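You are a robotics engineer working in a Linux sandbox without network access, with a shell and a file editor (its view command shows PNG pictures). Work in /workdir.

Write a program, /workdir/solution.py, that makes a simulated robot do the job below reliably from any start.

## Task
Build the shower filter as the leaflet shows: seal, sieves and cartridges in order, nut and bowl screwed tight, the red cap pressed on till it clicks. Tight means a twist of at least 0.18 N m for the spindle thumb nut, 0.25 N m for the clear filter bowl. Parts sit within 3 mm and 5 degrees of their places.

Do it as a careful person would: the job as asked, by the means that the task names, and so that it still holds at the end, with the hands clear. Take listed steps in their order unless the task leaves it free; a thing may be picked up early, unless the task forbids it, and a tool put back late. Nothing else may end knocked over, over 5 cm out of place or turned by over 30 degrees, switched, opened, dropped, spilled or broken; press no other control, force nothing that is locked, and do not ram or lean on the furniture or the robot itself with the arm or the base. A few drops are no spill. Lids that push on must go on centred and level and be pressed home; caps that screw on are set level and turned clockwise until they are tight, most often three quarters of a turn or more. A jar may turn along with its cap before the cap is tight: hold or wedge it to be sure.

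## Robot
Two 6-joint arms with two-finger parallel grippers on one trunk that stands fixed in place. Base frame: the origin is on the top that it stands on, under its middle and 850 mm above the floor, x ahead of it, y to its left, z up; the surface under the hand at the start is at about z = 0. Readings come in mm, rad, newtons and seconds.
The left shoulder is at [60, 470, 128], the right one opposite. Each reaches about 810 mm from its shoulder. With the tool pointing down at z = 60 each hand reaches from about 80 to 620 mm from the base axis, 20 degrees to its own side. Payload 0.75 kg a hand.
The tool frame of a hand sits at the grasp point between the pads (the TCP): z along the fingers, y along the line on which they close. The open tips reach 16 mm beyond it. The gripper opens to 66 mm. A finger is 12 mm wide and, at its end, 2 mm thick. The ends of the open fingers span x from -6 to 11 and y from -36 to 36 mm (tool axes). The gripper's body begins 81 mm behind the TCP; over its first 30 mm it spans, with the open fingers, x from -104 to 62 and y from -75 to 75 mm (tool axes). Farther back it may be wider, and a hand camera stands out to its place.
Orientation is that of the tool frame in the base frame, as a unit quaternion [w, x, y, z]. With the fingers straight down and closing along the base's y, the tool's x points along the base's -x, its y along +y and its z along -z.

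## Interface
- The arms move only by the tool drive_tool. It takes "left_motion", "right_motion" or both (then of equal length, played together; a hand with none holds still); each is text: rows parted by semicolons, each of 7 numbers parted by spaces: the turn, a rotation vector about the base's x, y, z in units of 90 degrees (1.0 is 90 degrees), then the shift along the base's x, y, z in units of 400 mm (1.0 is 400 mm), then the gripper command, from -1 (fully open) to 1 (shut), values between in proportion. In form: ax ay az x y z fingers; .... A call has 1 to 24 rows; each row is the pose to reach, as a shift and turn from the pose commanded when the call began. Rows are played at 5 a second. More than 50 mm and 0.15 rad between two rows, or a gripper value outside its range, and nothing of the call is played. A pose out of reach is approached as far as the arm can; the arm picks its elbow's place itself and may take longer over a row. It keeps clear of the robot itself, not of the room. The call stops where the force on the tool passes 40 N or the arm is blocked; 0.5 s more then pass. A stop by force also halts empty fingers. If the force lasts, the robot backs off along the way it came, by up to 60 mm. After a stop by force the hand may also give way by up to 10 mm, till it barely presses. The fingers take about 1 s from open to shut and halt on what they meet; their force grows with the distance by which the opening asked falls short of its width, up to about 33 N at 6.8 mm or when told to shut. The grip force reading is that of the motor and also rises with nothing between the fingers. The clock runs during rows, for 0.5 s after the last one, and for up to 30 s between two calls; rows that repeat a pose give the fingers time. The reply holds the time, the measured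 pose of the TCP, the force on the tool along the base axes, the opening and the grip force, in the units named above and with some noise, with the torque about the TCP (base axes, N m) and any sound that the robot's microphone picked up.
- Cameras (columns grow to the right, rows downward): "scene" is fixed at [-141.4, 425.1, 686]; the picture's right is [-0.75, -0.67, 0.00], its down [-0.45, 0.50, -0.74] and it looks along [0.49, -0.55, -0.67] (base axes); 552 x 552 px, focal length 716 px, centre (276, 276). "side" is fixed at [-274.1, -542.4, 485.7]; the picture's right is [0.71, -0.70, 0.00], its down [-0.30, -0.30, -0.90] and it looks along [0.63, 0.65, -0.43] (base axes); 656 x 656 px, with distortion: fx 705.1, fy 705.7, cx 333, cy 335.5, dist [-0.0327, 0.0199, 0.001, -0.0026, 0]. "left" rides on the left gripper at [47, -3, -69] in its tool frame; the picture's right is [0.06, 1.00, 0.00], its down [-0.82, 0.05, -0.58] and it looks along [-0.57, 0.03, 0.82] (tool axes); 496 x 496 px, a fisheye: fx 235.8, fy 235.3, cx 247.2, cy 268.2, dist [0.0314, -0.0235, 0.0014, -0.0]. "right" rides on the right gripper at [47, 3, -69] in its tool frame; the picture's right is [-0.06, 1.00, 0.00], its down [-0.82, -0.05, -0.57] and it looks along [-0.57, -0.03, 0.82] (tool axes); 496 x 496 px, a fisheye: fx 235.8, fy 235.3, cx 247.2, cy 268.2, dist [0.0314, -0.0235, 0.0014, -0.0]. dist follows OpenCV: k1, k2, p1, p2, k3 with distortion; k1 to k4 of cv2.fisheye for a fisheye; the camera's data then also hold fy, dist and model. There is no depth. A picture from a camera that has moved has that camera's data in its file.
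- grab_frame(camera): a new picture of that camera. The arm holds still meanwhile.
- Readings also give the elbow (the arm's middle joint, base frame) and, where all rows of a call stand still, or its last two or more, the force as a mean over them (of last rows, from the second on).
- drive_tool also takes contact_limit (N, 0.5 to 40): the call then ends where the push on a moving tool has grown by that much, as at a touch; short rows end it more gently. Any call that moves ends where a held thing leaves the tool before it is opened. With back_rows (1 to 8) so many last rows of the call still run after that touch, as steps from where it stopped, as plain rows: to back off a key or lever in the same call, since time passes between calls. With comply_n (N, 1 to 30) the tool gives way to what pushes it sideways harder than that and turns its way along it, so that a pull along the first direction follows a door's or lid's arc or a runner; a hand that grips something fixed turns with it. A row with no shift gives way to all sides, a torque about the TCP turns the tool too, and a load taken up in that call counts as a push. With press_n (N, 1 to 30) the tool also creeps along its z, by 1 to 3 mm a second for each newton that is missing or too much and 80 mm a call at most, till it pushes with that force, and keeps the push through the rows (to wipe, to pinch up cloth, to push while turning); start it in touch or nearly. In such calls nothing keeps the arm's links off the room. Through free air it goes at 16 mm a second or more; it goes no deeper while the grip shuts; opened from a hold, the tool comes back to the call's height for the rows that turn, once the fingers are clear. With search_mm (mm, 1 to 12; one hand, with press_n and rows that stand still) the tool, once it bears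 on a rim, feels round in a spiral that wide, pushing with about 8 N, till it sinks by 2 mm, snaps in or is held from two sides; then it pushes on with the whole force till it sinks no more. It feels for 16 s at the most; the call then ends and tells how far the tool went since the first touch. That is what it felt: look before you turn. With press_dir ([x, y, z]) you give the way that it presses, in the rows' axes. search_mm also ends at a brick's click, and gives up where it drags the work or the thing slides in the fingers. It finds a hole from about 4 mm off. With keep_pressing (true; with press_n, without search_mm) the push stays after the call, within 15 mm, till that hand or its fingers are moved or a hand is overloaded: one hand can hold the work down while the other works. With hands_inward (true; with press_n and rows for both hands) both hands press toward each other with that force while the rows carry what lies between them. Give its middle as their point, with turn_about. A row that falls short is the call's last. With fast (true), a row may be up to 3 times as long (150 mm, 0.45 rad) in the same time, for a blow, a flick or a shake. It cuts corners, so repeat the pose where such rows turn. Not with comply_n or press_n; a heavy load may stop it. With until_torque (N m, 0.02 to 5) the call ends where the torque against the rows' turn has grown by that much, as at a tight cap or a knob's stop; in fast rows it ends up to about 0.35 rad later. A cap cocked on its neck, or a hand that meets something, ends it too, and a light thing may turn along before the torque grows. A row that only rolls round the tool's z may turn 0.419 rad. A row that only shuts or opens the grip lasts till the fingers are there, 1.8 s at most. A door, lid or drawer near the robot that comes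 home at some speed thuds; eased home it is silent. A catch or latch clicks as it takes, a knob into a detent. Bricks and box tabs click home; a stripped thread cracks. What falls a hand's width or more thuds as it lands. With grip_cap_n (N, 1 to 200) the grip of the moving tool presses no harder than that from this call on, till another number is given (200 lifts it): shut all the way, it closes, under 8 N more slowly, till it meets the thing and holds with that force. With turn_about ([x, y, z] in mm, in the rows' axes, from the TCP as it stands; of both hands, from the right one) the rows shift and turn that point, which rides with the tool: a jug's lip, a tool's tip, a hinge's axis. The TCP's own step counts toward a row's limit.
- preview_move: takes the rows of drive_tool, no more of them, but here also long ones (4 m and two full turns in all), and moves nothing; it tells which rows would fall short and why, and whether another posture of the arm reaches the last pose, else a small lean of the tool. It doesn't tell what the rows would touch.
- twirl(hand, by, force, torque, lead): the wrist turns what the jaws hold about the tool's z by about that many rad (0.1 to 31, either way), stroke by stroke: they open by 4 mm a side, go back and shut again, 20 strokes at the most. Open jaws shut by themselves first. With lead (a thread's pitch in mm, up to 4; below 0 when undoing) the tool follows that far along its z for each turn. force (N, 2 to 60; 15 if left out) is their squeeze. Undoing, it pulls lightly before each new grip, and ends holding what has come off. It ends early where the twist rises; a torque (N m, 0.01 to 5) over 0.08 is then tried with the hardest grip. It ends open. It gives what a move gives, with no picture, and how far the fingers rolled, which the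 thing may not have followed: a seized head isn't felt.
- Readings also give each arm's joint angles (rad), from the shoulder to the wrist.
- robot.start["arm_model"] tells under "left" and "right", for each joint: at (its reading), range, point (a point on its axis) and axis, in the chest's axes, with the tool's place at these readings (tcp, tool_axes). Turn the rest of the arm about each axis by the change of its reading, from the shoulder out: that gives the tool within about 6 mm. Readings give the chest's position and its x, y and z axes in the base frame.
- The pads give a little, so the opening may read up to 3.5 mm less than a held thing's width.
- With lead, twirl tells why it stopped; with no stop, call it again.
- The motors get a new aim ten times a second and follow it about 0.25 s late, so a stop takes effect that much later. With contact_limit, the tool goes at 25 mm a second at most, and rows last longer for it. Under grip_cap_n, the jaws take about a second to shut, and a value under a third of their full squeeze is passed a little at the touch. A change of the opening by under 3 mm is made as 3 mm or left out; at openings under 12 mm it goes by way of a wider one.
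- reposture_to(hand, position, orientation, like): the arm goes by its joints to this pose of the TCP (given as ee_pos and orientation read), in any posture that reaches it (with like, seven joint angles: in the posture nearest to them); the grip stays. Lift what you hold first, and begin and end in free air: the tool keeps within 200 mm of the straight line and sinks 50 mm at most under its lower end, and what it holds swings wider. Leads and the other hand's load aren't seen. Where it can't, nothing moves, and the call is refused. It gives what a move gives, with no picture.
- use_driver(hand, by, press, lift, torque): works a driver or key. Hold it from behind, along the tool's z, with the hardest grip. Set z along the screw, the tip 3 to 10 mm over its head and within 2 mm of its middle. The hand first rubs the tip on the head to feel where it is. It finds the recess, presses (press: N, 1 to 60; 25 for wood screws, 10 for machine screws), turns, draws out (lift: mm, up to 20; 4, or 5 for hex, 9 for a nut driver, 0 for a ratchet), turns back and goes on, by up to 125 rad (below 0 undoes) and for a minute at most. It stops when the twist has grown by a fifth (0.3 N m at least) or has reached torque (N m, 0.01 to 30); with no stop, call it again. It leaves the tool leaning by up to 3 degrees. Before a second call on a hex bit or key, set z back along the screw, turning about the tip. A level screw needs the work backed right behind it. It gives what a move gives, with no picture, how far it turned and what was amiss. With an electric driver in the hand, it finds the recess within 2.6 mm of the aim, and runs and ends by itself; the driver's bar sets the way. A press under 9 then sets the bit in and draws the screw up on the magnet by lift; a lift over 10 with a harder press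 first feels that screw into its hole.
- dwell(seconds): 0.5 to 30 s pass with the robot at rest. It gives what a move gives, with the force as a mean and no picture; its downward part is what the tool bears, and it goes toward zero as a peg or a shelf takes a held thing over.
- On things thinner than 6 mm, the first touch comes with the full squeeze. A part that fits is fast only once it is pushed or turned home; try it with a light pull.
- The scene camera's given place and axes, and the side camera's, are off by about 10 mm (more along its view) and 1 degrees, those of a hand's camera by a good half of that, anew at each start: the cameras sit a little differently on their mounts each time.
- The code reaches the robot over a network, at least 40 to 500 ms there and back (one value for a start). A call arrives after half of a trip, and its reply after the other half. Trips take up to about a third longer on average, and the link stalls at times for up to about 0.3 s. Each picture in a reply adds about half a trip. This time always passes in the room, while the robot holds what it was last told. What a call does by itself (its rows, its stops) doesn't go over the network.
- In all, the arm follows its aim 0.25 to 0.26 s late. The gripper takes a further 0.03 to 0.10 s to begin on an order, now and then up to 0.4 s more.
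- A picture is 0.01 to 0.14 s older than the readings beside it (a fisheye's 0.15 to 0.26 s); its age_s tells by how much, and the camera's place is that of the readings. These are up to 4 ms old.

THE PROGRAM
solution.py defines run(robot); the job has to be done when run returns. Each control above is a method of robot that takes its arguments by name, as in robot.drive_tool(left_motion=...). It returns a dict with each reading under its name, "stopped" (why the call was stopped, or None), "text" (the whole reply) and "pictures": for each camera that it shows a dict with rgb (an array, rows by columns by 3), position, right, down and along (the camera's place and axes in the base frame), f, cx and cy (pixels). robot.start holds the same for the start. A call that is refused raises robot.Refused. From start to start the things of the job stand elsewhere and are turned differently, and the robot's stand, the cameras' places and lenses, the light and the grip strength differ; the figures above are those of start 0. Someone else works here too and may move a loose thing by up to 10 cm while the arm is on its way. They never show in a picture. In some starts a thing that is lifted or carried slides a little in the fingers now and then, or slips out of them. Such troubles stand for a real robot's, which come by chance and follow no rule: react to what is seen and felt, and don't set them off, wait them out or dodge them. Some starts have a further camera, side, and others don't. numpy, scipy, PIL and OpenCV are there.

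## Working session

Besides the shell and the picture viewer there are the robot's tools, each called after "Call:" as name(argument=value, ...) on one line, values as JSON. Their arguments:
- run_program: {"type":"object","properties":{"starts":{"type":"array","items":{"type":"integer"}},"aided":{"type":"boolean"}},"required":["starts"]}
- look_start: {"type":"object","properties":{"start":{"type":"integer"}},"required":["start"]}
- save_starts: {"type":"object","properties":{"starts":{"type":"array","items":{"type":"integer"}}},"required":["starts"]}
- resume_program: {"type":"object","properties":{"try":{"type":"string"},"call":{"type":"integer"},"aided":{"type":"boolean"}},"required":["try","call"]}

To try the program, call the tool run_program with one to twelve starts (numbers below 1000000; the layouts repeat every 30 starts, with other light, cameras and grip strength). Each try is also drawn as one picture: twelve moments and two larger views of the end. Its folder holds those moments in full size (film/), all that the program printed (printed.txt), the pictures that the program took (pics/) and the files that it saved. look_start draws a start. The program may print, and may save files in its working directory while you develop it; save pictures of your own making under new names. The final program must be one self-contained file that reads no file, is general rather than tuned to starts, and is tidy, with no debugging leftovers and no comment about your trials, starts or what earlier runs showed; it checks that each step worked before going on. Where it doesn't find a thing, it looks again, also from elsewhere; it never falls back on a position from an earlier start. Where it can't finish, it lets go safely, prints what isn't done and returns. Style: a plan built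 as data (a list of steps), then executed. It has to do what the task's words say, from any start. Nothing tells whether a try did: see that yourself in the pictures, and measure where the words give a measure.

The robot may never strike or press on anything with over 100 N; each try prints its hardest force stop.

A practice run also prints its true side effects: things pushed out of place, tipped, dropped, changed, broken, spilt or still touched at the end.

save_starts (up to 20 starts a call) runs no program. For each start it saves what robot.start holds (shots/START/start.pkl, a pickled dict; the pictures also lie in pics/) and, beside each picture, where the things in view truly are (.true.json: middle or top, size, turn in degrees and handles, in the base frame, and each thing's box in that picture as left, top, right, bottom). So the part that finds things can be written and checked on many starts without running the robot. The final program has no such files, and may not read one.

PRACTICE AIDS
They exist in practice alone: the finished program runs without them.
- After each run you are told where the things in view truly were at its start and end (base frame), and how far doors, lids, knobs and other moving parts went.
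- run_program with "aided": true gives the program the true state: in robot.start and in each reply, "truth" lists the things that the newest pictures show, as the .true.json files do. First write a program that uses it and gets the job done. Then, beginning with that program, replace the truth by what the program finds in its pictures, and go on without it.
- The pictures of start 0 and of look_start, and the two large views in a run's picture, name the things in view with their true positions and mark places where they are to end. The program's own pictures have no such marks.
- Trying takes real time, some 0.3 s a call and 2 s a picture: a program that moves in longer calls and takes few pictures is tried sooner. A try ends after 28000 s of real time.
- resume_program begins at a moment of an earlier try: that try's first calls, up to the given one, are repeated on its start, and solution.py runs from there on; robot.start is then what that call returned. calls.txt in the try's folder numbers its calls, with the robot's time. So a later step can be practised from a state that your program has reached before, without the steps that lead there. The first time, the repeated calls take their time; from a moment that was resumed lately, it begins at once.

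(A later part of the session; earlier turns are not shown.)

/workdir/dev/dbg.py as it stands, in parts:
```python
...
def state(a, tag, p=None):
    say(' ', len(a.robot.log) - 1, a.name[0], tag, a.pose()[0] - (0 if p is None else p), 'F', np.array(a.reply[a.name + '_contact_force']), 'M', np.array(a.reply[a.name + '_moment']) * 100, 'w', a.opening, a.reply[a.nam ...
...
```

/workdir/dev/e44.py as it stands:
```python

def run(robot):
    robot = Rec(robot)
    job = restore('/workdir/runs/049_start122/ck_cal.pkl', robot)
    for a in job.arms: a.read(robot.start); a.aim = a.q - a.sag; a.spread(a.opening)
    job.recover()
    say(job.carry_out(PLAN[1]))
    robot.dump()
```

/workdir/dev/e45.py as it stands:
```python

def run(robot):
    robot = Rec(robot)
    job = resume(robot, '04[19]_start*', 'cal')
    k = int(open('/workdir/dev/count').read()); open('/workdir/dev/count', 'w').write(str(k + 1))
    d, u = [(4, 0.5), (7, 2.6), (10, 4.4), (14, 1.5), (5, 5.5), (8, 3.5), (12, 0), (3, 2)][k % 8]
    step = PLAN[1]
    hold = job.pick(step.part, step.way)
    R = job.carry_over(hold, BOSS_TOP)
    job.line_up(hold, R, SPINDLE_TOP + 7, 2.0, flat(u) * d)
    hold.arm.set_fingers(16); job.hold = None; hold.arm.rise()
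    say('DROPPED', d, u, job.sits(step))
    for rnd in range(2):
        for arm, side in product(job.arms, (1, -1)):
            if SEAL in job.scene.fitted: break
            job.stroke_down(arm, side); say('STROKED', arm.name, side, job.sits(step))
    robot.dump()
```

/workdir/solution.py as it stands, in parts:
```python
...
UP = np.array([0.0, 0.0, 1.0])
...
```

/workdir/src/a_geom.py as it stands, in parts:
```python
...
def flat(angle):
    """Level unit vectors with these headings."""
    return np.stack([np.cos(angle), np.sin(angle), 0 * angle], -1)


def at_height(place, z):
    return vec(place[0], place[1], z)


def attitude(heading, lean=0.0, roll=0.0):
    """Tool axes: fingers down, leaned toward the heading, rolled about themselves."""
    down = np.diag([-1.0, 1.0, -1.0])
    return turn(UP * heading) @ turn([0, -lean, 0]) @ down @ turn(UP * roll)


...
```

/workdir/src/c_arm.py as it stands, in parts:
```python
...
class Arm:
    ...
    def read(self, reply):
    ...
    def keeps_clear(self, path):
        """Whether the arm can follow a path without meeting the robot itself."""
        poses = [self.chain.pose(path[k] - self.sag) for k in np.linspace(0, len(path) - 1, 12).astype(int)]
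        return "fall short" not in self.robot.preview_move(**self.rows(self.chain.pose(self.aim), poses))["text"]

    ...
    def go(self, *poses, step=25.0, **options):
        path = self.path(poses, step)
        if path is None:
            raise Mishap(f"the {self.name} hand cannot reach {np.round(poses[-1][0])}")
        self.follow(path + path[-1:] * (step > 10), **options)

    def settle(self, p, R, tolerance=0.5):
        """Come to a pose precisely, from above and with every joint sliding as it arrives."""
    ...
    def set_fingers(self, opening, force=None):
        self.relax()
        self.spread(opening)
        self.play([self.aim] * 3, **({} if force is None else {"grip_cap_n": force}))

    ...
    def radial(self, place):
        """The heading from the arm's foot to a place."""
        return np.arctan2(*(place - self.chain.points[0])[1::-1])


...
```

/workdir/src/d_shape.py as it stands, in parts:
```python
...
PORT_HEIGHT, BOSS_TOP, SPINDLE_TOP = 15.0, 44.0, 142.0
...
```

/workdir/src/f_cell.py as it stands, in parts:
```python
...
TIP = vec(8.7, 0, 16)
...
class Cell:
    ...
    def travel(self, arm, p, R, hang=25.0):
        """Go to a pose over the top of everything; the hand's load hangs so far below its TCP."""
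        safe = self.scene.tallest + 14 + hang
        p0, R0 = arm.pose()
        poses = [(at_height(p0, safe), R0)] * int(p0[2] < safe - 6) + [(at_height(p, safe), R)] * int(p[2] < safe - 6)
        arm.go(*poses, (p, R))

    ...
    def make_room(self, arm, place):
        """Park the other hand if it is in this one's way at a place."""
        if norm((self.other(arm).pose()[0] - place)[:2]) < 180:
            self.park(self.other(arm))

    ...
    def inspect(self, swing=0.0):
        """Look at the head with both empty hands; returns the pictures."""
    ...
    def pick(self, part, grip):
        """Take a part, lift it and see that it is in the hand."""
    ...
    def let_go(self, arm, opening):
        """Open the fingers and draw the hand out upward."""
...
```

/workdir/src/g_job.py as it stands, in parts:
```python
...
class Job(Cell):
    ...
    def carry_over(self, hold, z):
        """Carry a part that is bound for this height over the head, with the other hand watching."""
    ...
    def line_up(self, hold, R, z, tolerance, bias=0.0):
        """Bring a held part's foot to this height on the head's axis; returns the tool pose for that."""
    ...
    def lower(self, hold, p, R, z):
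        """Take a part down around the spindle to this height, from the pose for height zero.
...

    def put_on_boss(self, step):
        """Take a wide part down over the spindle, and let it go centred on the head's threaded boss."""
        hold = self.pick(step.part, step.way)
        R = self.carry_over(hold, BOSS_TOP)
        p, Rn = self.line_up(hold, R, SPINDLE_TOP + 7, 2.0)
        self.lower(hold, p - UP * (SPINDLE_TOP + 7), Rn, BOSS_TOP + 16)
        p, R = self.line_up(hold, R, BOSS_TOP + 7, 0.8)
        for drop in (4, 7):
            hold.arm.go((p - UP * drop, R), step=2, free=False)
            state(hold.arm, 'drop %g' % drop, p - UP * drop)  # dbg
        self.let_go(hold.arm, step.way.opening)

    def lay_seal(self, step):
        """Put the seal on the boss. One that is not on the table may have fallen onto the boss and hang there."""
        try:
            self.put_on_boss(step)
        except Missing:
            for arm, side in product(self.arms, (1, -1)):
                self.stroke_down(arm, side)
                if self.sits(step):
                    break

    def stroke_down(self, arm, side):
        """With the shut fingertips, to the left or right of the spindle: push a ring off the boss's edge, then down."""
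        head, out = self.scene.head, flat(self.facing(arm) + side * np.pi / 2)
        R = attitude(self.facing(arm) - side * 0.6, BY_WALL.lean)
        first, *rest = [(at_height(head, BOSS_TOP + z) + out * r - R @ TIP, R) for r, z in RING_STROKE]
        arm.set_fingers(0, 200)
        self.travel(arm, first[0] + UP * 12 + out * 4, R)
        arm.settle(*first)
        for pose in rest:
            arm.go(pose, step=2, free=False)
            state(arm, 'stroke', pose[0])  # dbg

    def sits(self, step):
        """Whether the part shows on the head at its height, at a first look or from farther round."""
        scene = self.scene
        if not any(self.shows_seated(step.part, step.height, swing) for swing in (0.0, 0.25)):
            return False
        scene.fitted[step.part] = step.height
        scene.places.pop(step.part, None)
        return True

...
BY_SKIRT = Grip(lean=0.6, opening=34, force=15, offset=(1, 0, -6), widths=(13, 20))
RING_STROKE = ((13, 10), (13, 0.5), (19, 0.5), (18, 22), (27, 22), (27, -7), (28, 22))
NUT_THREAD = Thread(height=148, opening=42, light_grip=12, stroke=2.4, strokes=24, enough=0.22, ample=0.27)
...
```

View /workdir/runs/055_start127/film.png

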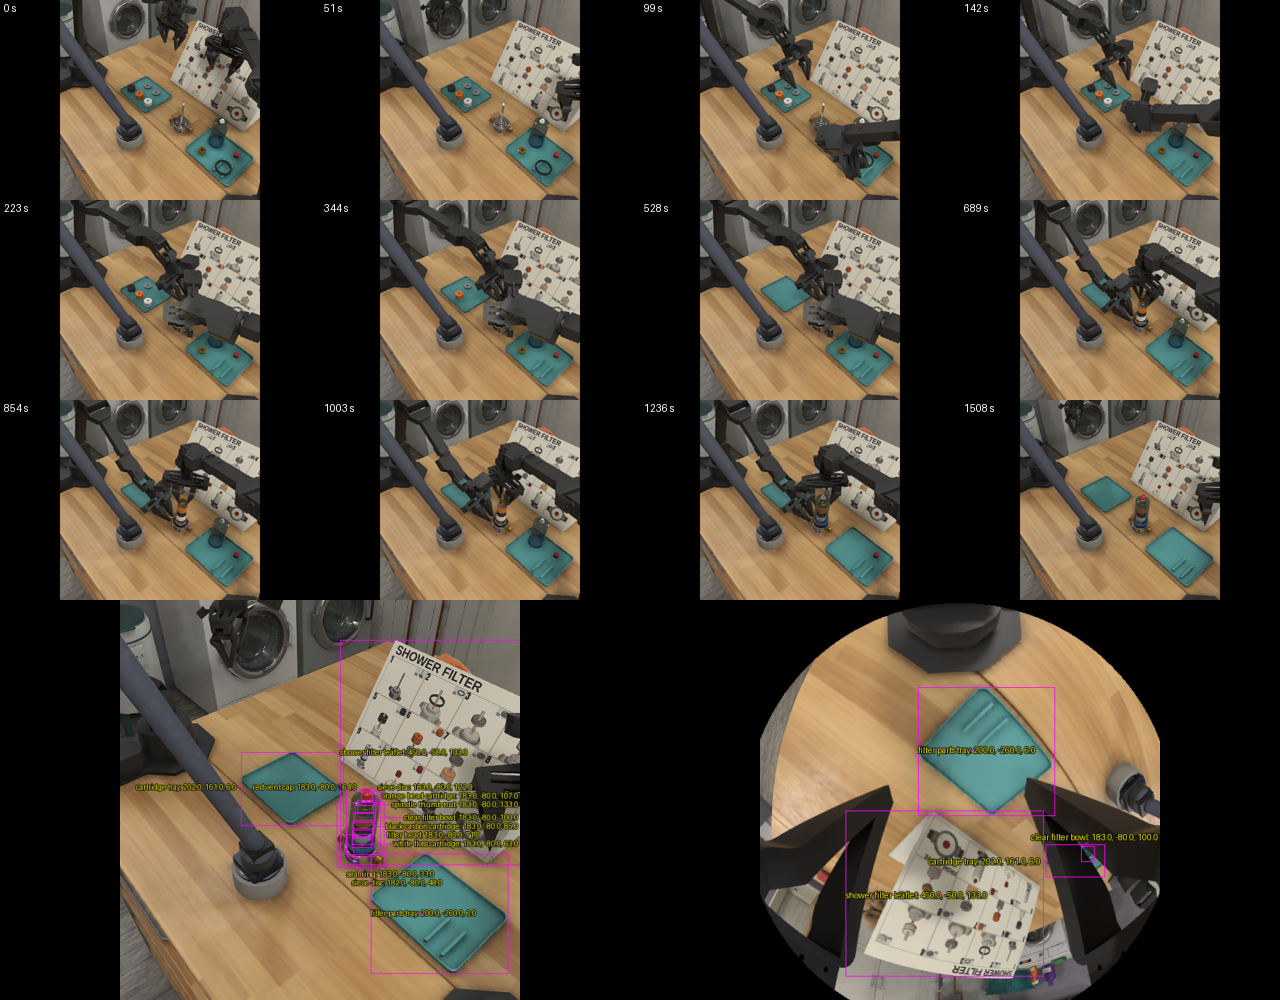

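```bash
cd /workdir/dev && cat > /tmp/p.py <<'EOF'
import re
p='/workdir/src/g_job.py'
s=open(p).read()
old=s[s.index("    def stroke_down(self, arm, side):"):s.index("        first, *rest = [(at_height(head, BOSS_TOP")]
new='''    def stroke_down(self, arm, side):
        """With the shut fingertips, left or right of the spindle: push a ring off the boss's edge, then down."""
        head = self.scene.head
        R, out = attitude(arm.radial(head) - side * 0.5, 0.7), flat(arm.radial(head) + side * np.pi / 2)
'''
s=s.replace(old,new)
open(p,'w').write(s)
EOF
python3 /tmp/p.py && cd /workdir && ./mk dev/e44.py && cat src/d_shape.py | sed -n 60,140p
```

```text
        rows, axes = rows[~np.repeat(hidden, 4)], np.array([front, np.cross(axis, front), axis])
        return foot + rows[:, :3] @ axes, rows[:, 3:6] @ axes, rows[:, 6], rows[:, 7].astype(int)


def colour_step(inside, outside, shade):
    """The strength of an edge between two colours, nil where the wrong side is the brighter."""
    step = inside - outside
    return norm(step) / np.sqrt((inside + outside).sum(-1) + 60) * 25 * (shade * step.sum(-1) >= 0)


def lattice(reach, step, axes=np.eye(3)):
    """Shifts on a grid within reach along each of the axes."""
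    ticks = [np.arange(-(r // s), r // s + 1) * s for r, s in zip(reach, step * np.ones(3))]
    return np.stack(np.meshgrid(*ticks), -1).reshape(-1, 3) @ axes.T


def outline_scores(view, shape, foot, axis, shifts):
    """How well a shape's outline shows in a picture, for each of these shifts."""
    points, tangents, shades, _ = shape.outline(foot, axis, view.eye)
    if not len(points):
        return np.zeros(len(shifts))
    normal = view.across(points, tangents)[1]
    uv = view.pixels(points + shifts[:, None])
    a, b = (view.sample(uv + k * normal).reshape(len(uv), -1, 4, 3).mean(2) for k in (-1.2, 1.2))
    step = colour_step(a, b, shades[::4]) * view.sees(points + shifts[:, None]).reshape(len(uv), -1, 4).all(2)
    return (step / (step + 25)).mean(1)


def fit(views, shape, foot, axis, spread):
    """Fit a shape to its edges: its foot, its axis and the share of its outline that agrees.

    spread is how far the shift and the turn may be off along the base's axes.
    """
    prior, change = np.diag(np.asarray(spread, float) ** -2.0), np.zeros(6)
    for reach in (4, 3) * int(norm(foot - views[0].eye) < 130) + (2.5, 2, 1.5, 1.5):
        place, along = foot + change[:3], turn(change[3:]) @ axis
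        H, b, agree = prior.copy(), prior @ change, []
        for view in views:
            points, tangents, shades, _ = shape.outline(place, along, view.eye)
            if not len(points):
                continue
            seen = view.sees(points)
            planes, score, _ = view.edges(points, tangents, reach, lambda a, b: colour_step(a, b, shades[:, None]))
            miss, slopes = view.misses(points, planes)
            weight = seen * score ** 2 / (score ** 2 + 20 ** 2) * cauchy(miss, reach / 3) / 0.7 ** 2
            J = np.hstack([slopes, np.cross(points - place, slopes)])
            H, b = H + J.T * weight @ J, b + J.T @ (weight * miss)
            agree += list(((score > 6) & (np.abs(miss) < 0.8))[seen])
        change -= np.linalg.solve(H, b)
    return foot + change[:3], turn(change[3:]) @ axis, np.sum(agree) / max(len(agree), 12)


def match(views, shape, foot, axis, shifts, spread, tries=3):
    """Fit a shape from the shifts at which its outline shows best; a fit far from foot has to be clearly better."""
    scores = sum(outline_scores(view, shape, foot, axis, shifts) for view in views)
    fits = []
    for reach in [1.5] + [np.inf] * tries:
        best = shifts[np.where(norm(shifts) < reach, scores, -2).argmax()]
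        fits.append(fit(views, shape, foot + best, axis, spread))
        scores[norm(shifts - best) < 1.3] = -1
    return max(fits, key=lambda found: found[2] - 0.012 * min(norm(found[0] - foot), 10))


SIEVE_SHAPE = Shape([(17.9, 8, NEAR, 1), (17.95, 8, FAR, 0), (4.2, 8, BOTH, -1), (17.85, 0, NEAR, 0)],
                    [(17.9, 1, 7)], [(18, 0, 8)])
SIEVE_CLOSE_UP = Shape([(17.5, 7.6, NEAR, 1), (17, 8.5, FAR, 0), (4.2, 8.1, BOTH, -1), (17.9, 0, NEAR, 0)],
                       [(17.9, 1, 7)], [(17.5, 0, 8)])
CARTRIDGE_SHAPE = Shape([(18.1, 21.3, NEAR, 1), (18, 21.8, FAR, 0), (3.9, 22.2, BOTH, -1), (17.9, 0.8, NEAR, 0)],
                        [(17.9, 1, 21)], [(17.9, 0, 22)])
CARTRIDGE_CLOSE_UP = Shape([(17.3, 21.8, NEAR, 1), (16.9, 22.1, FAR, 0), (4.3, 21.9, BOTH, -1), (17.6, 0.2, NEAR, 0),
                            (17.3, 3.5, NEAR, 1)], [(17.8, 4, 19)], [(17.5, 0, 22)])
SEAL_SHAPE = Shape([(27.2, 4.9, FAR, -1), (27.2, 0.3, NEAR, -1), (22.4, 4.9, NEAR, 1), (22.4, 0.2, FAR, 1)])
NUT_SHAPE = Shape([(12.8, 13.9, BOTH, 0), (3.8, 14, BOTH, -1), (12.6, 4.8, NEAR, 0), (7.5, 0, NEAR, 0)],
                  [(13, 5, 13)], [(13, 4, 14), (7.5, 0, 4.6)])
NIPPLE_SHAPE = Shape([(8.5, 118.4, NEAR, 1), (8.6, 121.3, FAR, 1), (4, 129.9, BOTH, 0)], [(4.7, 123, 129)],
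                     [(8.7, 118, 121.5), (4.7, 121, 130)])
BOWL_SHAPE = NIPPLE_SHAPE + Shape([(27.8, 1.4, NEAR, 0), (24.6, 114.9, FAR, -1)], [(28.2, 1, 13), (25.6, 20, 108)],
                                  [(27.5, 0, 14)])
CAP_SHAPE = Shape([(8.9, 13.4, NEAR, 0), (6.5, 15.4, FAR, 0), (8.7, 0.3, NEAR, 0)], [(8.7, 1, 12)], [(8.8, 0, 13)])
HEAD_SHAPE = Shape([(30.7, 30.8, BOTH, 0), (20.8, 44.7, BOTH, 0), (3.1, 142, BOTH, 0)], [(3.8, 48, 141)],
                   [(21.5, 30, 44), (4.5, 44, 141)])
```

Call:
resume_program(try="049_start122", call=64, aided=true)

```text
start 122: the program ran to its end; ended at 227 s after 77 calls; force stops 0; side effects: none; picture: runs/056_start122/film.png
truly, at the start (base frame, mm): filter head middle [278.0, -42.0, 71.0], turned -105.0 degrees; seal ring middle [265.0, -305.0, 14.0], turned -90.0 degrees; sieve disc middle [333.0, 191.0, 8.0], turned -93.0 degrees; sieve disc middle [330.0, 131.0, 8.0], turned -93.0 degrees; white floss cartridge middle [257.0, 103.0, 15.0], turned -93.0 degrees; black carbon cartridge middle [263.0, 225.0, 15.0], turned -93.0 degrees; orange bead cartridge middle [260.0, 164.0, 15.0], turned -93.0 degrees; spindle thumb nut middle [260.0, -215.0, 11.0], turned -90.0 degrees; clear filter bowl middle [332.0, -220.0, 69.0], turned -90.0 degrees; red vent cap middle [340.0, -305.0, 12.0], turned -90.0 degrees; shower filter leaflet middle [550.0, -50.0, 133.0], turned -90.0 degrees; cartridge tray middle [295.0, 163.0, 6.0], turned -93.0 degrees; filter parts tray middle [300.0, -260.0, 6.0], turned -90.0 degrees
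truly, at the end (base frame, mm): filter head middle [278.0, -42.0, 71.0], turned -105.0 degrees; seal ring middle [277.0, -42.0, 33.0], turned -45.0 degrees; sieve disc middle [333.0, 191.0, 8.0], turned -93.0 degrees; sieve disc middle [330.0, 131.0, 8.0], turned -93.0 degrees; white floss cartridge middle [257.0, 103.0, 15.0], turned -93.0 degrees; black carbon cartridge middle [263.0, 225.0, 15.0], turned -93.0 degrees; orange bead cartridge middle [260.0, 164.0, 15.0], turned -93.0 degrees; spindle thumb nut middle [260.0, -215.0, 11.0], turned -90.0 degrees; clear filter bowl middle [332.0, -220.0, 69.0], turned -90.0 degrees; red vent cap middle [340.0, -305.0, 12.0], turned -90.0 degrees; cartridge tray middle [295.0, 163.0, 6.0], turned -93.0 degrees; filter parts tray middle [300.0, -260.0, 6.0], turned -90.0 degrees; shower filter leaflet middle [550.0, -50.0, 133.0], turned -90.0 degrees; wringer bed middle [56.0, -50.0, -152.0], turned -90.0 degrees
```

```bash
cd /workdir && cat runs/056_start122/out.txt | cut -c1-170; cat runs/056_start122/printed.txt
```

```text
STEP lay the seal on the head 0
   find bowl 0.68 [ 335.4 -216.9    4. ] 1
   find red cap 0.94 [ 344.4 -302.     4. ] 1
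   find seal ring 0.33 [ 352.8 -188.    11. ] 4
   find seal ring 0.2 [ 357.8 -190.3    4. ] 2
   find seal ring 0.12 [238.3  98.2   0. ] 1
   find seal ring 0.12 [ 358.  -184.9    0. ] 1
   find seal ring 0.08 [ 271.2 -301.7    4. ] 1
   find seal ring 0.18 [ 353.1 -182.    11. ] 4
   find seal ring 0.19 [ 139.3 -436.1    0. ] 5
   find seal ring 0.18 [262.3  92.8   4. ] 4
   find seal ring 0.19 [277.  232.9   4. ] 3
   find seal ring 0.12 [259.6 222.6   4. ] 4
   find seal ring 0.18 [275.4 232.7  11. ] 4
  62 l stroke [-0.6 -0.8  7.4] F [ 0.8 -0.2  1.1] M [  5.   7. -12.] w 0.0 20.9  
  63 l stroke [-1.1 -3.4  9.4] F [-2.3  2.2  0.4] M [ 4.  9. -6.] w 0.0 21.3  
  64 l stroke [-0.1 -0.2 -8.1] F [-0.4  0.6 -2.8] M [-5. -4.  7.] w 0.0 21.3  
  65 l stroke [-0.4 -1.8 -3.5] F [-0.2  0.  -2.5] M [ -4. -13.   4.] w 0.0 21.5  
  66 l stroke [-0.5 -1.1  6.6] F [0.8 0.  1.5] M [ 8.  4. -8.] w 0.0 20.8  
  67 l stroke [-0.9 -0.9 -8.3] F [-1.5 -0.3 -3.8] M [-4. -7.  8.] w 0.0 20.9  
   head [281.  -40.    0.2] moved [ 0.3 -0.4  0.2] 0.65
  sits seal ring [-0.2  0.1  0.7] [-0.3 -1.4 57.3] 0.84 0.51
   truth filter head [278.0, -42.0, 71.0] [0.0, 142.0] yaw -105.0 tilt 0 
   truth seal ring [277.0, -42.0, 33.0] [30.0, 35.0] yaw -45.0 tilt 0 
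   truth wringer bed [56.0, -50.0, -152.0] [-230.0, -74.0] yaw -90.0 tilt 0 
   head [281.  -40.    0.2] moved [0.  0.1 0.2] 0.63
  sits seal ring [-0.1 -0.1  0.5] [-0.1 -1.  57.3] 0.81 0.47
   truth filter head [278.0, -42.0, 71.0] [0.0, 142.0] yaw -105.0 tilt 0 
   truth seal ring [277.0, -42.0, 33.0] [30.0, 35.0] yaw -45.0 tilt 0 
   truth wringer bed [56.0, -50.0, -152.0] [-230.0, -74.0] yaw -90.0 tilt 0 
True
```

View /workdir/runs/056_start122/film.png

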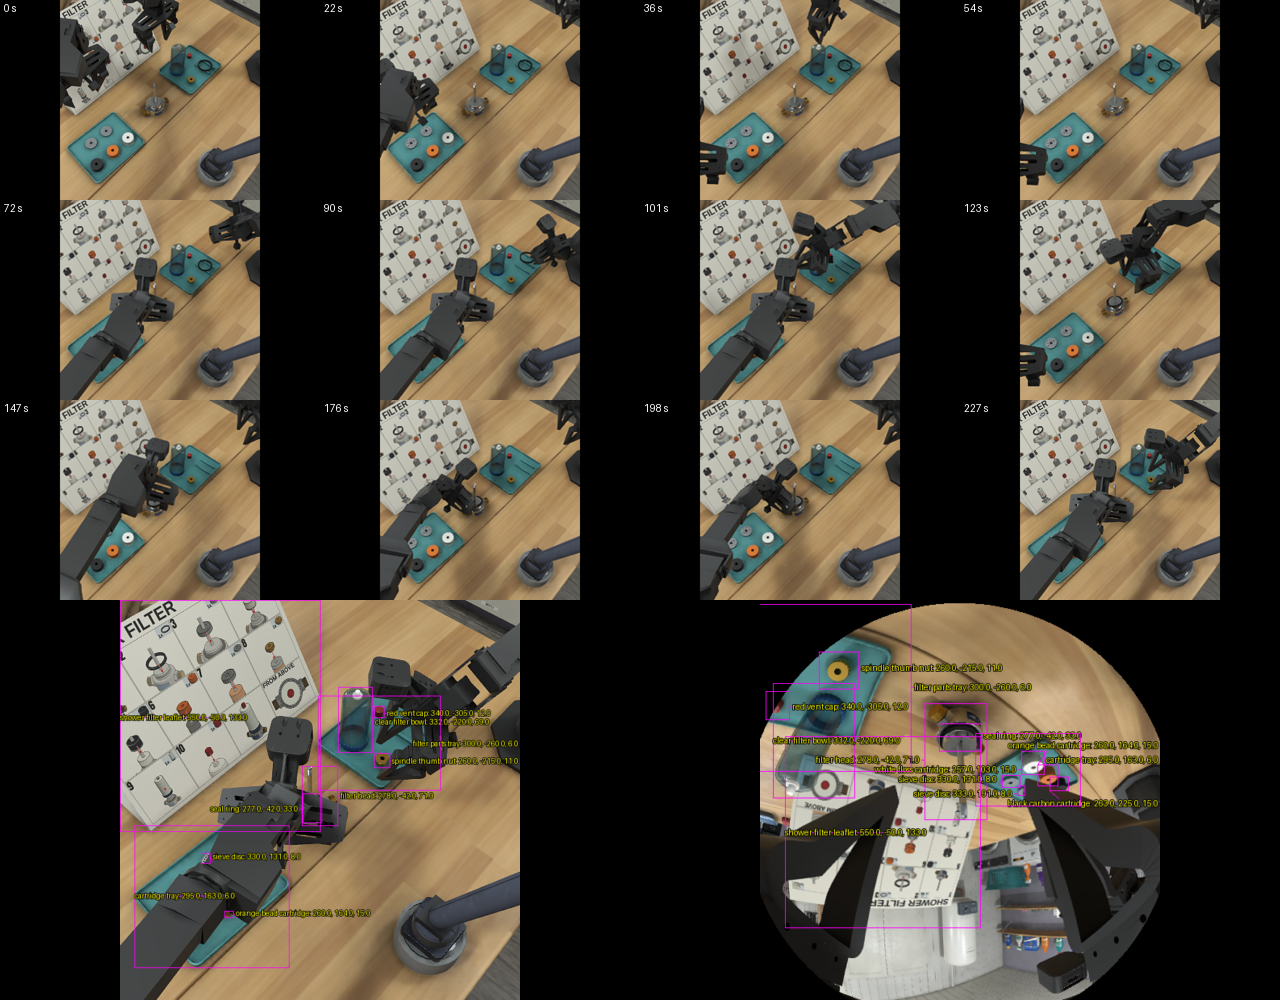

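```bash
cd /workdir/dev && cat > /tmp/p.py <<'EOF'
p='/workdir/src/g_job.py'
s=open(p).read()
a=s.index("    def put_on_boss(self, step):"); b=s.index("    def sits(self, step):")
new='''    def put_on_boss(self, step):
        self.lower_onto_boss(self.pick(step.part, step.way))

    def lower_onto_boss(self, hold):
        """Take a wide part down over the spindle, and let it go centred on the head's threaded boss."""
        R = self.carry_over(hold, BOSS_TOP)
        p, Rn = self.line_up(hold, R, SPINDLE_TOP + 7, 2.0)
        self.lower(hold, p - UP * (SPINDLE_TOP + 7), Rn, BOSS_TOP + 16)
        p, R = self.line_up(hold, R, BOSS_TOP + 7, 0.8)
        for drop in (4, 7):
            hold.arm.go((p - UP * drop, R), step=2, free=False)
            state(hold.arm, 'drop %g' % drop, p - UP * drop)  # dbg
        self.let_go(hold.arm, hold.grip.opening)

    def lay_seal(self, step):
        """Put the seal on the boss. One that is not on the table may have fallen onto the boss and hang there."""
        try:
            hold = self.pick(step.part, step.way)
        except Missing as trouble:
            print(f"{step.text}: {trouble}")
            self.inspect()
            for arm, side in product(self.arms, (1, -1)):
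                if self.stroke_down(arm, side) and self.sits(step):
                    break
        else:
            self.lower_onto_boss(hold)

    def stroke_down(self, arm, side):
        """With the shut fingertips, left or right of the spindle: push a ring off the boss's edge, then down.

        Returns whether the hand could reach there.
        """
        head = self.scene.head
        R, out = attitude(arm.radial(head) - side * 0.5, 0.7), flat(arm.radial(head) + side * np.pi / 2)
        above, start, *stroke = [(at_height(head, BOSS_TOP + z) + out * r - R @ TIP, R) for r, z in RING_STROKE]
        self.make_room(arm, head)
        path = arm.path([(at_height(above[0], self.scene.tallest + 39), R), start, *stroke])
        if not path or not arm.keeps_clear(path):
            say('  no reach', arm.name, side, bool(path))  # dbg
            return False
        arm.set_fingers(0, 200)
        self.travel(arm, *above)
        arm.settle(*start)
        for pose in stroke:
            arm.go(pose, step=2, free=False)
            state(arm, 'stroke', pose[0])  # dbg
        return True

'''
s=s[:a]+new+s[b:]
s=s.replace("RING_STROKE = ((13, 10), (13, 0.5)","RING_STROKE = ((17, 22), (13, 10), (13, 0.5)")
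open(p,'w').write(s)
p='/workdir/dev/e45.py'
s=open(p).read()
s=s.replace("[(4, 0.5), (7, 2.6), (10, 4.4), (14, 1.5), (5, 5.5), (8, 3.5), (12, 0), (3, 2)]","[(10, 4.4), (8.5, 1.5), (9, 3.0), (12, 0), (8, 5.5), (6, 3.5), (14, 1.5), (3, 2)]")
s=s.replace("range(2)","range(1)").replace("job.stroke_down(arm, side); say('STROKED', arm.name, side, job.sits(step))","say('STROKED', arm.name, side, job.stroke_down(arm, side) and job.sits(step))")
open(p,'w').write(s)
open('/workdir/dev/count','w').write('0')
EOF
python3 /tmp/p.py && cd /workdir && ./mk dev/e45.py && for d in runs/04[19]_start*; do echo $d $(grep -m1 'CHECKPOINT cal' $d/out.txt) $(grep -m1 '   head' $d/out.txt | cut -c1-32); done
```

```text
runs/041_start109 CHECKPOINT cal 46 head [305.3 -88.4 0.1] move
runs/041_start110 CHECKPOINT cal 46 head [207.5 -44.9 0.7] move
runs/041_start111 CHECKPOINT cal 46 head [290.7 -47. 0.3] move
runs/041_start112 CHECKPOINT cal 46 head [289. -79.4 0.1] move
runs/041_start113 CHECKPOINT cal 46 head [283.7 -57.7 -0. ] move
runs/041_start114 CHECKPOINT cal 46 head [281.1 -97.2 0.7] move
runs/041_start115 CHECKPOINT cal 46 head [296.1 -62.2 0.7] move
runs/041_start116 CHECKPOINT cal 46 head [299.1 -89.4 0.7] move
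runs/041_start117 CHECKPOINT cal 46 head [278.7 -78.5 0.6] move
runs/041_start118 CHECKPOINT cal 46 head [174.9 -29.3 0.3] move
runs/041_start119 CHECKPOINT cal 46 head [307. -83.6 0.5] move
runs/049_start120 CHECKPOINT cal 46 head [318.5 -80.2 0.5] move
runs/049_start121 CHECKPOINT cal 46 head [284.8 -46.5 0.6] move
runs/049_start122 CHECKPOINT cal 46 head [280.7 -39.7 -0.2] move
runs/049_start123 CHECKPOINT cal 46 head [282.9 -62.1 0.8] move
runs/049_start124 CHECKPOINT cal 46 head [264. -70.9 0.9] move
runs/049_start125 CHECKPOINT cal 46 head [230.3 -44.2 0. ] move
runs/049_start126 CHECKPOINT cal 46 head [287.2 -80.8 0.2] move
runs/049_start145 CHECKPOINT cal 46 head [296.7 -62.8 0.1] move
runs/049_start146 CHECKPOINT cal 46 head [298.7 -90. 0.1] move
runs/049_start147 CHECKPOINT cal 46 head [278.8 -78.6 0.2] move
runs/049_start148 CHECKPOINT cal 46 head [174.3 -28.9 0.7] move
runs/049_start149 CHECKPOINT cal 46 head [306.9 -83.9 0.8] move
```

Call:
resume_program(try="041_start110", call=45, aided=true)

```text
start 110: the program ran to its end; ended at 406 s after 158 calls; force stops 0; side effects: none; picture: runs/057_start110/film.png
truly, at the start (base frame, mm): filter head middle [206.0, -46.0, 71.0], turned -90.0 degrees; seal ring middle [207.0, -302.0, 14.0], turned -90.0 degrees; sieve disc middle [287.0, 190.0, 8.0], turned -90.0 degrees; sieve disc middle [287.0, 130.0, 8.0], turned -90.0 degrees; white floss cartridge middle [215.0, 99.0, 15.0], turned -90.0 degrees; black carbon cartridge middle [215.0, 221.0, 15.0], turned -90.0 degrees; orange bead cartridge middle [215.0, 160.0, 15.0], turned -90.0 degrees; spindle thumb nut middle [202.0, -212.0, 11.0], turned -90.0 degrees; clear filter bowl middle [274.0, -217.0, 69.0], turned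 -90.0 degrees; red vent cap middle [282.0, -303.0, 12.0], turned -90.0 degrees; shower filter leaflet middle [500.0, -50.0, 133.0], turned -90.0 degrees; cartridge tray middle [250.0, 160.0, 6.0], turned -90.0 degrees; filter parts tray middle [242.0, -257.0, 6.0], turned -90.0 degrees
truly, at the end (base frame, mm): filter head middle [205.0, -46.0, 71.0], turned -90.0 degrees; seal ring middle [191.0, -44.0, 40.0], turned -52.0 degrees; sieve disc middle [287.0, 190.0, 8.0], turned -90.0 degrees; sieve disc middle [287.0, 130.0, 8.0], turned -90.0 degrees; white floss cartridge middle [215.0, 99.0, 15.0], turned -90.0 degrees; black carbon cartridge middle [215.0, 221.0, 15.0], turned -90.0 degrees; orange bead cartridge middle [215.0, 160.0, 15.0], turned -90.0 degrees; spindle thumb nut middle [202.0, -212.0, 11.0], turned -90.0 degrees; clear filter bowl middle [274.0, -218.0, 69.0], turned -90.0 degrees; red vent cap middle [282.0, -303.0, 12.0], turned -90.0 degrees; filter parts tray middle [242.0, -257.0, 6.0], turned -90.0 degrees; cartridge tray middle [250.0, 160.0, 6.0], turned -90.0 degrees; shower filter leaflet middle [500.0, -50.0, 133.0], turned -90.0 degrees
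```

Call:
resume_program(try="041_start116", call=45, aided=true)

```text
start 116: the program ran to its end; ended at 338 s after 156 calls; force stops 0; side effects: none; picture: runs/058_start116/film.png
truly, at the start (base frame, mm): filter head middle [298.0, -90.0, 71.0], turned -89.0 degrees; seal ring middle [265.0, -305.0, 14.0], turned -90.0 degrees; sieve disc middle [337.0, 190.0, 8.0], turned -90.0 degrees; sieve disc middle [337.0, 130.0, 8.0], turned -90.0 degrees; white floss cartridge middle [265.0, 99.0, 15.0], turned -90.0 degrees; black carbon cartridge middle [265.0, 221.0, 15.0], turned -90.0 degrees; orange bead cartridge middle [265.0, 160.0, 15.0], turned -90.0 degrees; spindle thumb nut middle [260.0, -215.0, 11.0], turned -90.0 degrees; clear filter bowl middle [332.0, -220.0, 69.0], turned -90.0 degrees; red vent cap middle [340.0, -305.0, 12.0], turned -90.0 degrees; cartridge tray middle [300.0, 160.0, 6.0], turned -90.0 degrees; filter parts tray middle [300.0, -260.0, 6.0], turned -90.0 degrees; shower filter leaflet middle [550.0, -50.0, 133.0], turned -90.0 degrees
truly, at the end (base frame, mm): filter head middle [299.0, -89.0, 71.0], turned -88.0 degrees; seal ring middle [299.0, -90.0, 33.0], turned -71.0 degrees; sieve disc middle [337.0, 190.0, 8.0], turned -90.0 degrees; sieve disc middle [337.0, 130.0, 8.0], turned -90.0 degrees; white floss cartridge middle [265.0, 99.0, 15.0], turned -90.0 degrees; black carbon cartridge middle [265.0, 221.0, 15.0], turned -90.0 degrees; orange bead cartridge middle [265.0, 160.0, 15.0], turned -90.0 degrees; spindle thumb nut middle [260.0, -215.0, 11.0], turned -90.0 degrees; clear filter bowl middle [338.0, -227.0, 69.0], turned -87.0 degrees; red vent cap middle [340.0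, -305.0, 12.0], turned -90.0 degrees; filter parts tray middle [300.0, -260.0, 6.0], turned -90.0 degrees; cartridge tray middle [300.0, 160.0, 6.0], turned -90.0 degrees; shower filter leaflet middle [550.0, -50.0, 133.0], turned -90.0 degrees
```

Call:
resume_program(try="041_start117", call=45, aided=true)

```text
start 117: the program ran to its end; ended at 328 s after 150 calls; force stops 0; side effects: none; picture: runs/059_start117/film.png
truly, at the start (base frame, mm): filter head middle [283.0, -81.0, 71.0], turned -100.0 degrees; seal ring middle [265.0, -305.0, 14.0], turned -90.0 degrees; sieve disc middle [337.0, 190.0, 8.0], turned -90.0 degrees; sieve disc middle [337.0, 130.0, 8.0], turned -90.0 degrees; white floss cartridge middle [265.0, 99.0, 15.0], turned -90.0 degrees; black carbon cartridge middle [265.0, 221.0, 15.0], turned -90.0 degrees; orange bead cartridge middle [265.0, 160.0, 15.0], turned -90.0 degrees; spindle thumb nut middle [260.0, -215.0, 11.0], turned -90.0 degrees; clear filter bowl middle [332.0, -220.0, 69.0], turned -90.0 degrees; red vent cap middle [340.0, -305.0, 12.0], turned -90.0 degrees; shower filter leaflet middle [550.0, -50.0, 133.0], turned -90.0 degrees; cartridge tray middle [300.0, 160.0, 6.0], turned -90.0 degrees; filter parts tray middle [300.0, -260.0, 6.0], turned -90.0 degrees
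truly, at the end (base frame, mm): filter head middle [282.0, -82.0, 71.0], turned -100.0 degrees; seal ring middle [268.0, -82.0, 40.0], turned -90.0 degrees; sieve disc middle [337.0, 190.0, 8.0], turned -90.0 degrees; sieve disc middle [337.0, 130.0, 8.0], turned -90.0 degrees; white floss cartridge middle [265.0, 99.0, 15.0], turned -90.0 degrees; black carbon cartridge middle [265.0, 221.0, 15.0], turned -90.0 degrees; orange bead cartridge middle [265.0, 160.0, 15.0], turned -90.0 degrees; spindle thumb nut middle [260.0, -215.0, 11.0], turned -90.0 degrees; clear filter bowl middle [332.0, -220.0, 69.0], turned -90.0 degrees; red vent cap middle [340.0, -305.0, 12.0], turned -90.0 degrees; filter parts tray middle [300.0, -260.0, 6.0], turned -90.0 degrees; cartridge tray middle [300.0, 160.0, 6.0], turned -90.0 degrees; shower filter leaflet middle [550.0, -50.0, 133.0], turned -90.0 degrees
```

```bash
cd /workdir; for d in runs/057* runs/058* runs/059*; do echo == $d; sed -n '/drop\|DROPPED/,$p' $d/out.txt | grep -v 'wringer\|   head\|truth filter' | cut -c1-130; done
```

```text
== runs/057_start110
DROPPED 10 4.4 False
  57 l stroke [ 1.  -1.5  5.1] F [-1.   4.5  8. ] M [16.  6. -6.] w 0.0 22.4  
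  58 l stroke [-4.2 -3.2  5. ] F [-2.8  2.8  5.2] M [-1. -2.  3.] w 0.0 22.8  
  59 l stroke [-0.3  0.  -7.7] F [-0.1 -0.8 -3. ] M [-8. -5.  5.] w 0.0 22.3  
  60 l stroke [-0.4  1.  -5. ] F [-0.3  0.4 -2.2] M [-9. -3.  8.] w 0.0 23.0  
  61 l stroke [ 0.1 -0.7 -0.3] F [ 1.1 -0.6  1.9] M [  9.   8. -12.] w 0.0 22.8  
  62 l stroke [-2.1  0.1 -8. ] F [ 0.1 -0.6 -2.8] M [-8. -6.  6.] w 0.0 22.2  
  sits seal ring [-1.8  0.9  1.7] [ 0.9 -1.6 57.3] 0.44 0.57
   truth seal ring [205.0, -63.0, 41.0] [24.0, 58.0] yaw -15.0 tilt 26 
  sits seal ring [ 1.1 -0.1  0.7] [-1.6  0.1 57.3] 0.31 0.5
   truth seal ring [205.0, -63.0, 41.0] [24.0, 58.0] yaw -15.0 tilt 26 
STROKED left 1 False
  82 l stroke [-0.6 -0.4  0.8] F [-0.1 -0.1  2.6] M [7. 0. 9.] w 0.0 20.7  
  83 l stroke [ 0.9 -0.8  1.8] F [0.5 3.6 0.8] M [ -8.   4. -10.] w 0.0 21.1  
  84 l stroke [-0.3  0.1 -5.5] F [ 0.5 -0.5 -3.9] M [ -9.  -1. -12.] w 0.0 20.5  
  85 l stroke [ 1.7 -0.8 -0.7] F [-0.1 -1.5 -1.2] M [11. -4.  5.] w 0.0 20.8  
  86 l stroke [-1.  -2.3  4. ] F [ 0.  -0.9  4.5] M [9. 0. 6.] w 0.0 20.1  
  87 l stroke [-0.9 -0.1 -6.8] F [ 0.2 -0.4 -3.2] M [-11.   3.  -8.] w 0.0 20.7  
  sits seal ring [ 0.8 -0.7  1. ] [-0.8  0.8 57.3] 0.39 0.53
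   truth seal ring [201.0, -60.0, 41.0] [23.0, 58.0] yaw -17.0 tilt 29 
  sits seal ring [-1.  -2.6  5.6] [-0.7 -1.3 57.3] 0.45 0.42
   truth seal ring [201.0, -60.0, 41.0] [23.0, 58.0] yaw -17.0 tilt 29 
STROKED left -1 False
  110 r stroke [-0.8  0.6  1.7] F [0.1 0.4 2. ] M [ -9.  -9. -11.] w 0.0 22.9  
  111 r stroke [-0.4  1.3  1.9] F [-0.5 -4.3  0.8] M [ 7.  6. 10.] w 0.0 22.3  
  112 r stroke [-0.8  0.9 -4.1] F [ 0.4 -0.7 -3.4] M [12.  6.  9.] w 0.0 23.1  
  113 r stroke [-0.9  0.5 -1.2] F [-0.1 -1.1 -2.2] M [ 9.  2. 12.] w 0.0 22.6  
  114 r stroke [-0.8  1.7  3.6] F [-0.9  0.9  1.4] M [-6. -7. -9.] w 0.0 22.8  
  115 r stroke [ 0.1 -0.6 -4.7] F [ 1.2  0.2 -3.2] M [8. 5. 8.] w 0.0 22.6  
  sits seal ring [ 0.8 -1.9  0. ] [ 1.3  0.5 57.3] 0.36 0.6
   truth seal ring [194.0, -53.0, 40.0] [16.0, 64.0] yaw -27.0 tilt 34 
  sits seal ring [ 0.8 -0.4  0.6] [ 0.9  1.2 57.3] 0.32 0.4
   truth seal ring [194.0, -53.0, 40.0] [16.0, 64.0] yaw -27.0 tilt 34 
STROKED right 1 False
  141 r stroke [1.3 1.2 0.7] F [-0.2  0.   1.4] M [  0. -12.  -2.] w 0.0 22.9  
  142 r stroke [0.9 0.3 0.9] F [-1.8 -1.6  0.4] M [ 5. -8. -8.] w 0.0 22.6  
  143 r stroke [-1.  -0.3 -4. ] F [-0.1 -0.1 -2.3] M [  6. -10. -10.] w 0.0 22.8  
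  144 r stroke [-1.4  0.9  0.1] F [ 0.2  1.1 -1.3] M [-4.  6.  3.] w 0.0 22.4  
  145 r stroke [-0.5  1.1  1.3] F [ 0.2 -0.5  2.1] M [-3. 11.  9.] w 0.0 22.6  
  146 r stroke [ 0.2  0.1 -4.7] F [-0.3  0.  -4.1] M [  8.  -5. -11.] w 0.0 22.9  
  sits seal ring [ 0.5 -1.   0.3] [ 0.8 -0.  57.3] 0.41 0.45
   truth seal ring [191.0, -44.0, 40.0] [16.0, 63.0] yaw -52.0 tilt 34 
  sits seal ring [ 0.8 -0.6 -0.1] [-0.6 -0.1 57.3] 0.3 0.55
   truth seal ring [191.0, -44.0, 40.0] [16.0, 63.0] yaw -52.0 tilt 34 
STROKED right -1 False
== runs/058_start116
DROPPED 8.5 1.5 False
  61 l stroke [ 0.8 -0.6  1.8] F [ 0.  -1.3  4.3] M [10.  5. -8.] w 0.0 23.7  
  62 l stroke [-1.7 -1.5  1.9] F [-4.3  4.1  2. ] M [ -8. -12.   9.] w 0.0 23.5  
  63 l stroke [  1.    2.2 -10.7] F [ 0.2  0.4 -2.6] M [-12.  -5.   8.] w 0.0 23.6  
  64 l stroke [ 0.2 -0.1 -4.9] F [ 1.7 -2.4 -1.8] M [-3. -7.  4.] w 0.0 23.5  
  65 l stroke [ 0.7 -0.   1.4] F [ 1.3 -1.5  1.9] M [ 11.   4. -10.] w 0.0 23.7  
  66 l stroke [ -0.3   0.9 -12.1] F [-0.9  0.  -3.6] M [-8. -6. 10.] w 0.0 24.0  
  sits seal ring [-1.7 -1.9  0.7] [ 0.5  1.6 57.3] 0.43 0.54
   truth seal ring [303.0, -80.0, 41.0] [22.0, 60.0] yaw -38.0 tilt 30 
  sits seal ring [ 0.2 -0.2  0.6] [ 0.6 -0.3 57.3] 0.29 0.55
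   truth seal ring [303.0, -80.0, 41.0] [22.0, 60.0] yaw -38.0 tilt 30 
STROKED left 1 False
  89 l stroke [ 0.  -0.3  2. ] F [-0.5 -2.1  1.5] M [10.  6. 11.] w 0.0 23.0  
  90 l stroke [-0.5 -0.1  1.6] F [-0.2  5.9  0.3] M [-14.  -1.  -9.] w 0.0 23.3  
  91 l stroke [ -2.3   0.6 -10.4] F [-0.5  1.  -3.1] M [-13.  -3. -11.] w 0.0 22.9  
  92 l stroke [-0.3 -0.8 -1.7] F [-0.4  3.2 -1.9] M [-16.   1.  -8.] w 0.0 22.6  
  93 l stroke [ 0.5 -0.5  2.5] F [ 0.3 -1.3  2.4] M [ 8.  5. 14.] w 0.0 23.1  
  94 l stroke [  0.2   1.3 -11.7] F [ 0.3  1.  -2.7] M [-10.  -3. -11.] w 0.0 22.8  
  sits seal ring [ 0.7 -1.5 -0.8] [ 0.7 -0.6 57.3] 0.41 0.51
   truth seal ring [305.0, -80.0, 40.0] [22.0, 58.0] yaw -39.0 tilt 33 
  sits seal ring [ 1.3 -1.4 -0.5] [ 0.5 -0.7 57.3] 0.37 0.52
   truth seal ring [305.0, -80.0, 40.0] [22.0, 58.0] yaw -39.0 tilt 33 
STROKED left -1 False
  116 r stroke [1.2 1.9 1.8] F [ 0.7 -0.8  4.2] M [ -9.  -1. -10.] w 0.0 25.7  
  117 r stroke [ 4.1 -1.3  1.7] F [ 2.1 -1.8  4.2] M [8. 2. 7.] w 0.0 26.1  
  118 r stroke [-0.6 -0.1 -5.2] F [ 0.7  0.5 -3.7] M [5. 4. 7.] w 0.0 25.6  
  119 r stroke [ 0.4  0.2 -2.5] F [ 0.1 -0.3 -2.5] M [11.  1.  7.] w 0.0 25.6  
  120 r stroke [-1.9  2.   1.2] F [-0.4 -0.3  3. ] M [-4.  1. -9.] w 0.0 26.0  
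  121 r stroke [ 0.6  0.1 -4.8] F [ 0.   0.7 -2.8] M [ 6.  1. 11.] w 0.0 25.8  
  sits seal ring [-0.1 -0.8 -2.2] [-1.   0.8 57.3] 0.47 0.67
   truth seal ring [297.0, -89.0, 41.0] [28.0, 54.0] yaw -73.0 tilt 19 
  sits seal ring [ 0.1 -0.7 -2.1] [-1.1  0.4 57.3] 0.46 0.73
   truth seal ring [297.0, -89.0, 41.0] [28.0, 54.0] yaw -73.0 tilt 19 
STROKED right 1 False
  145 r stroke [0.  0.5 1.4] F [0.8 0.7 2.4] M [-5.  8.  8.] w 0.0 25.4  
  146 r stroke [-1.   0.2  0.1] F [-3.7 -1.7  0.9] M [ -2. -12.  -9.] w 0.0 26.2  
  147 r stroke [-1.  -1.3 -6.4] F [ 0.1  0.5 -3.2] M [ 2. -7. -7.] w 0.0 26.0  
  148 r stroke [-1.4  0.6 -2.3] F [-0.2  1.2 -1.4] M [-3.  1.  1.] w 0.0 25.7  
  149 r stroke [-0.7  0.  -1.3] F [-0.7 -0.7  2.4] M [-4.  7.  8.] w 0.0 26.1  
  150 r stroke [-1.2 -0.4 -6.4] F [-0.3  0.6 -3.5] M [ 4. -9. -6.] w 0.0 26.3  
  sits seal ring [ 0.2 -0.4  0.5] [-0.9 -0.3 57.3] 0.81 0.53
   truth seal ring [299.0, -90.0, 33.0] [30.0, 35.0] yaw -71.0 tilt 0 
STROKED right -1 True
== runs/059_start117
DROPPED 9 3.0 False
  57 l stroke [ 1.8 -0.4  3.2] F [ 1.3 -1.   1.7] M [  5.  10. -11.] w 0.0 26.1  
  58 l stroke [-0.4 -0.5  2.8] F [-2.7  4.7  0.4] M [-4. -8.  8.] w 0.0 25.7  
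  59 l stroke [-1.2  0.6 -9.2] F [-0.9  0.  -3.2] M [-8. -6.  9.] w 0.0 25.6  
  60 l stroke [-0.8 -0.6 -2.7] F [-1.2  1.7 -2.7] M [-9. -9.  6.] w 0.0 26.0  
  61 l stroke [ 0.6 -0.2  2.8] F [ 1.2 -0.4  2.1] M [  6.  11. -11.] w 0.0 25.8  
  62 l stroke [-1.1  0.6 -8.7] F [-0.8  0.5 -3.2] M [-7. -7.  9.] w 0.0 25.6  
  sits seal ring [ 1.  -1.1 -0.2] [ 1.3  0.5 57.3] 0.37 0.55
   truth seal ring [267.0, -84.0, 41.0] [26.0, 56.0] yaw -87.0 tilt 26 
  sits seal ring [ 2.  -1.3  8.5] [ 0.  -0.8 57.3] 0.32 0.24
   truth seal ring [267.0, -84.0, 41.0] [26.0, 56.0] yaw -87.0 tilt 26 
STROKED left 1 False
  84 l stroke [ 0.5 -0.7  1.9] F [ 1.3 -1.2  2.3] M [13.  2.  8.] w 0.0 23.8  
  85 l stroke [ 0.6 -0.2  1.4] F [-0.5 -0.4  1.3] M [-13.   2.  -8.] w 0.0 24.0  
  86 l stroke [-0.9  0.3 -9. ] F [-0.9  0.8 -4.1] M [-10.  -3. -10.] w 0.0 23.5  
  87 l stroke [ 1.5  0.4 -3.5] F [ 0.8  2.  -2.8] M [-12.   0. -10.] w 0.0 24.0  
  88 l stroke [2.3 0.3 2.2] F [ 0.5 -1.6  2.9] M [14.  0. 12.] w 0.0 23.0  
  89 l stroke [-0.1  0.7 -8.7] F [-0.3  0.5 -3.4] M [-12.   1.  -6.] w 0.0 23.6  
  sits seal ring [ 0.6 -1.2  0.3] [ 1.   1.1 57.3] 0.42 0.59
   truth seal ring [267.0, -84.0, 41.0] [26.0, 56.0] yaw -87.0 tilt 26 
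  sits seal ring [ 1.4  0.3 10.3] [-0.1  0.4 57.3] 0.35 0.2
   truth seal ring [267.0, -84.0, 41.0] [26.0, 56.0] yaw -87.0 tilt 26 
STROKED left -1 False
  109 r stroke [-0.3  0.1  0.5] F [0.  1.8 1.4] M [ -7.   0. -11.] w 0.0 26.0  
  110 r stroke [ 1.3 -0.9  0.1] F [-0.8 -5.   1.7] M [ 8. -4. 12.] w 0.0 25.9  
  111 r stroke [-0.7 -0.6 -5.9] F [ 0.   0.2 -3.6] M [9. 1. 6.] w 0.0 25.9  
  112 r stroke [-0.   0.8 -1.1] F [ 1.1  0.7 -1.7] M [4. 8. 3.] w 0.0 25.8  
  113 r stroke [0.4 0.1 0.8] F [-0.8  0.3  1.9] M [-7. -2. -9.] w 0.0 25.9  
  114 r stroke [ 0.1 -1.3 -6.1] F [ 0.9 -0.2 -3.4] M [9. 3. 6.] w 0.0 26.7  
  sits seal ring [ 0.7 -1.2  0.1] [ 1.2  1.2 57.3] 0.41 0.57
   truth seal ring [267.0, -84.0, 41.0] [26.0, 56.0] yaw -87.0 tilt 26 
  sits seal ring [ 1.5 -0.7 -0. ] [ 1.5  1.1 57.3] 0.32 0.52
   truth seal ring [267.0, -84.0, 41.0] [26.0, 56.0] yaw -87.0 tilt 26 
STROKED right 1 False
  133 r stroke [-0.   0.1  0.6] F [ 1.3 -0.3  2.8] M [0. 5. 9.] w 0.0 26.0  
  134 r stroke [-1.1 -0.1  0.1] F [-2.2 -1.3  1.5] M [-5.  0.  3.] w 0.0 26.0  
  135 r stroke [-0.5 -1.7 -6.6] F [ 0.5  0.5 -3.1] M [  5. -10. -11.] w 0.0 25.9  
  136 r stroke [-0.2  0.3 -1.4] F [-1.7 -1.3 -2.2] M [ 5. -7. -8.] w 0.0 26.3  
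  137 r stroke [0.2 0.2 0.5] F [ 0.2 -0.2  2.4] M [-3.  7.  8.] w 0.0 26.2  
  138 r stroke [-0.8 -0.6 -6.2] F [ 0.  -0.3 -2.6] M [ 5. -5. -9.] w 0.0 26.2  
  sits seal ring [ 0.5 -1.5  0.1] [ 1.2  1.4 57.3] 0.44 0.65
   truth seal ring [268.0, -82.0, 40.0] [22.0, 57.0] yaw -90.0 tilt 34 
  sits seal ring [ 1.6 -0.6 -0.4] [ 0.2  1.9 57.3] 0.31 0.4
   truth seal ring [268.0, -82.0, 40.0] [22.0, 57.0] yaw -90.0 tilt 34 
STROKED right -1 False
```

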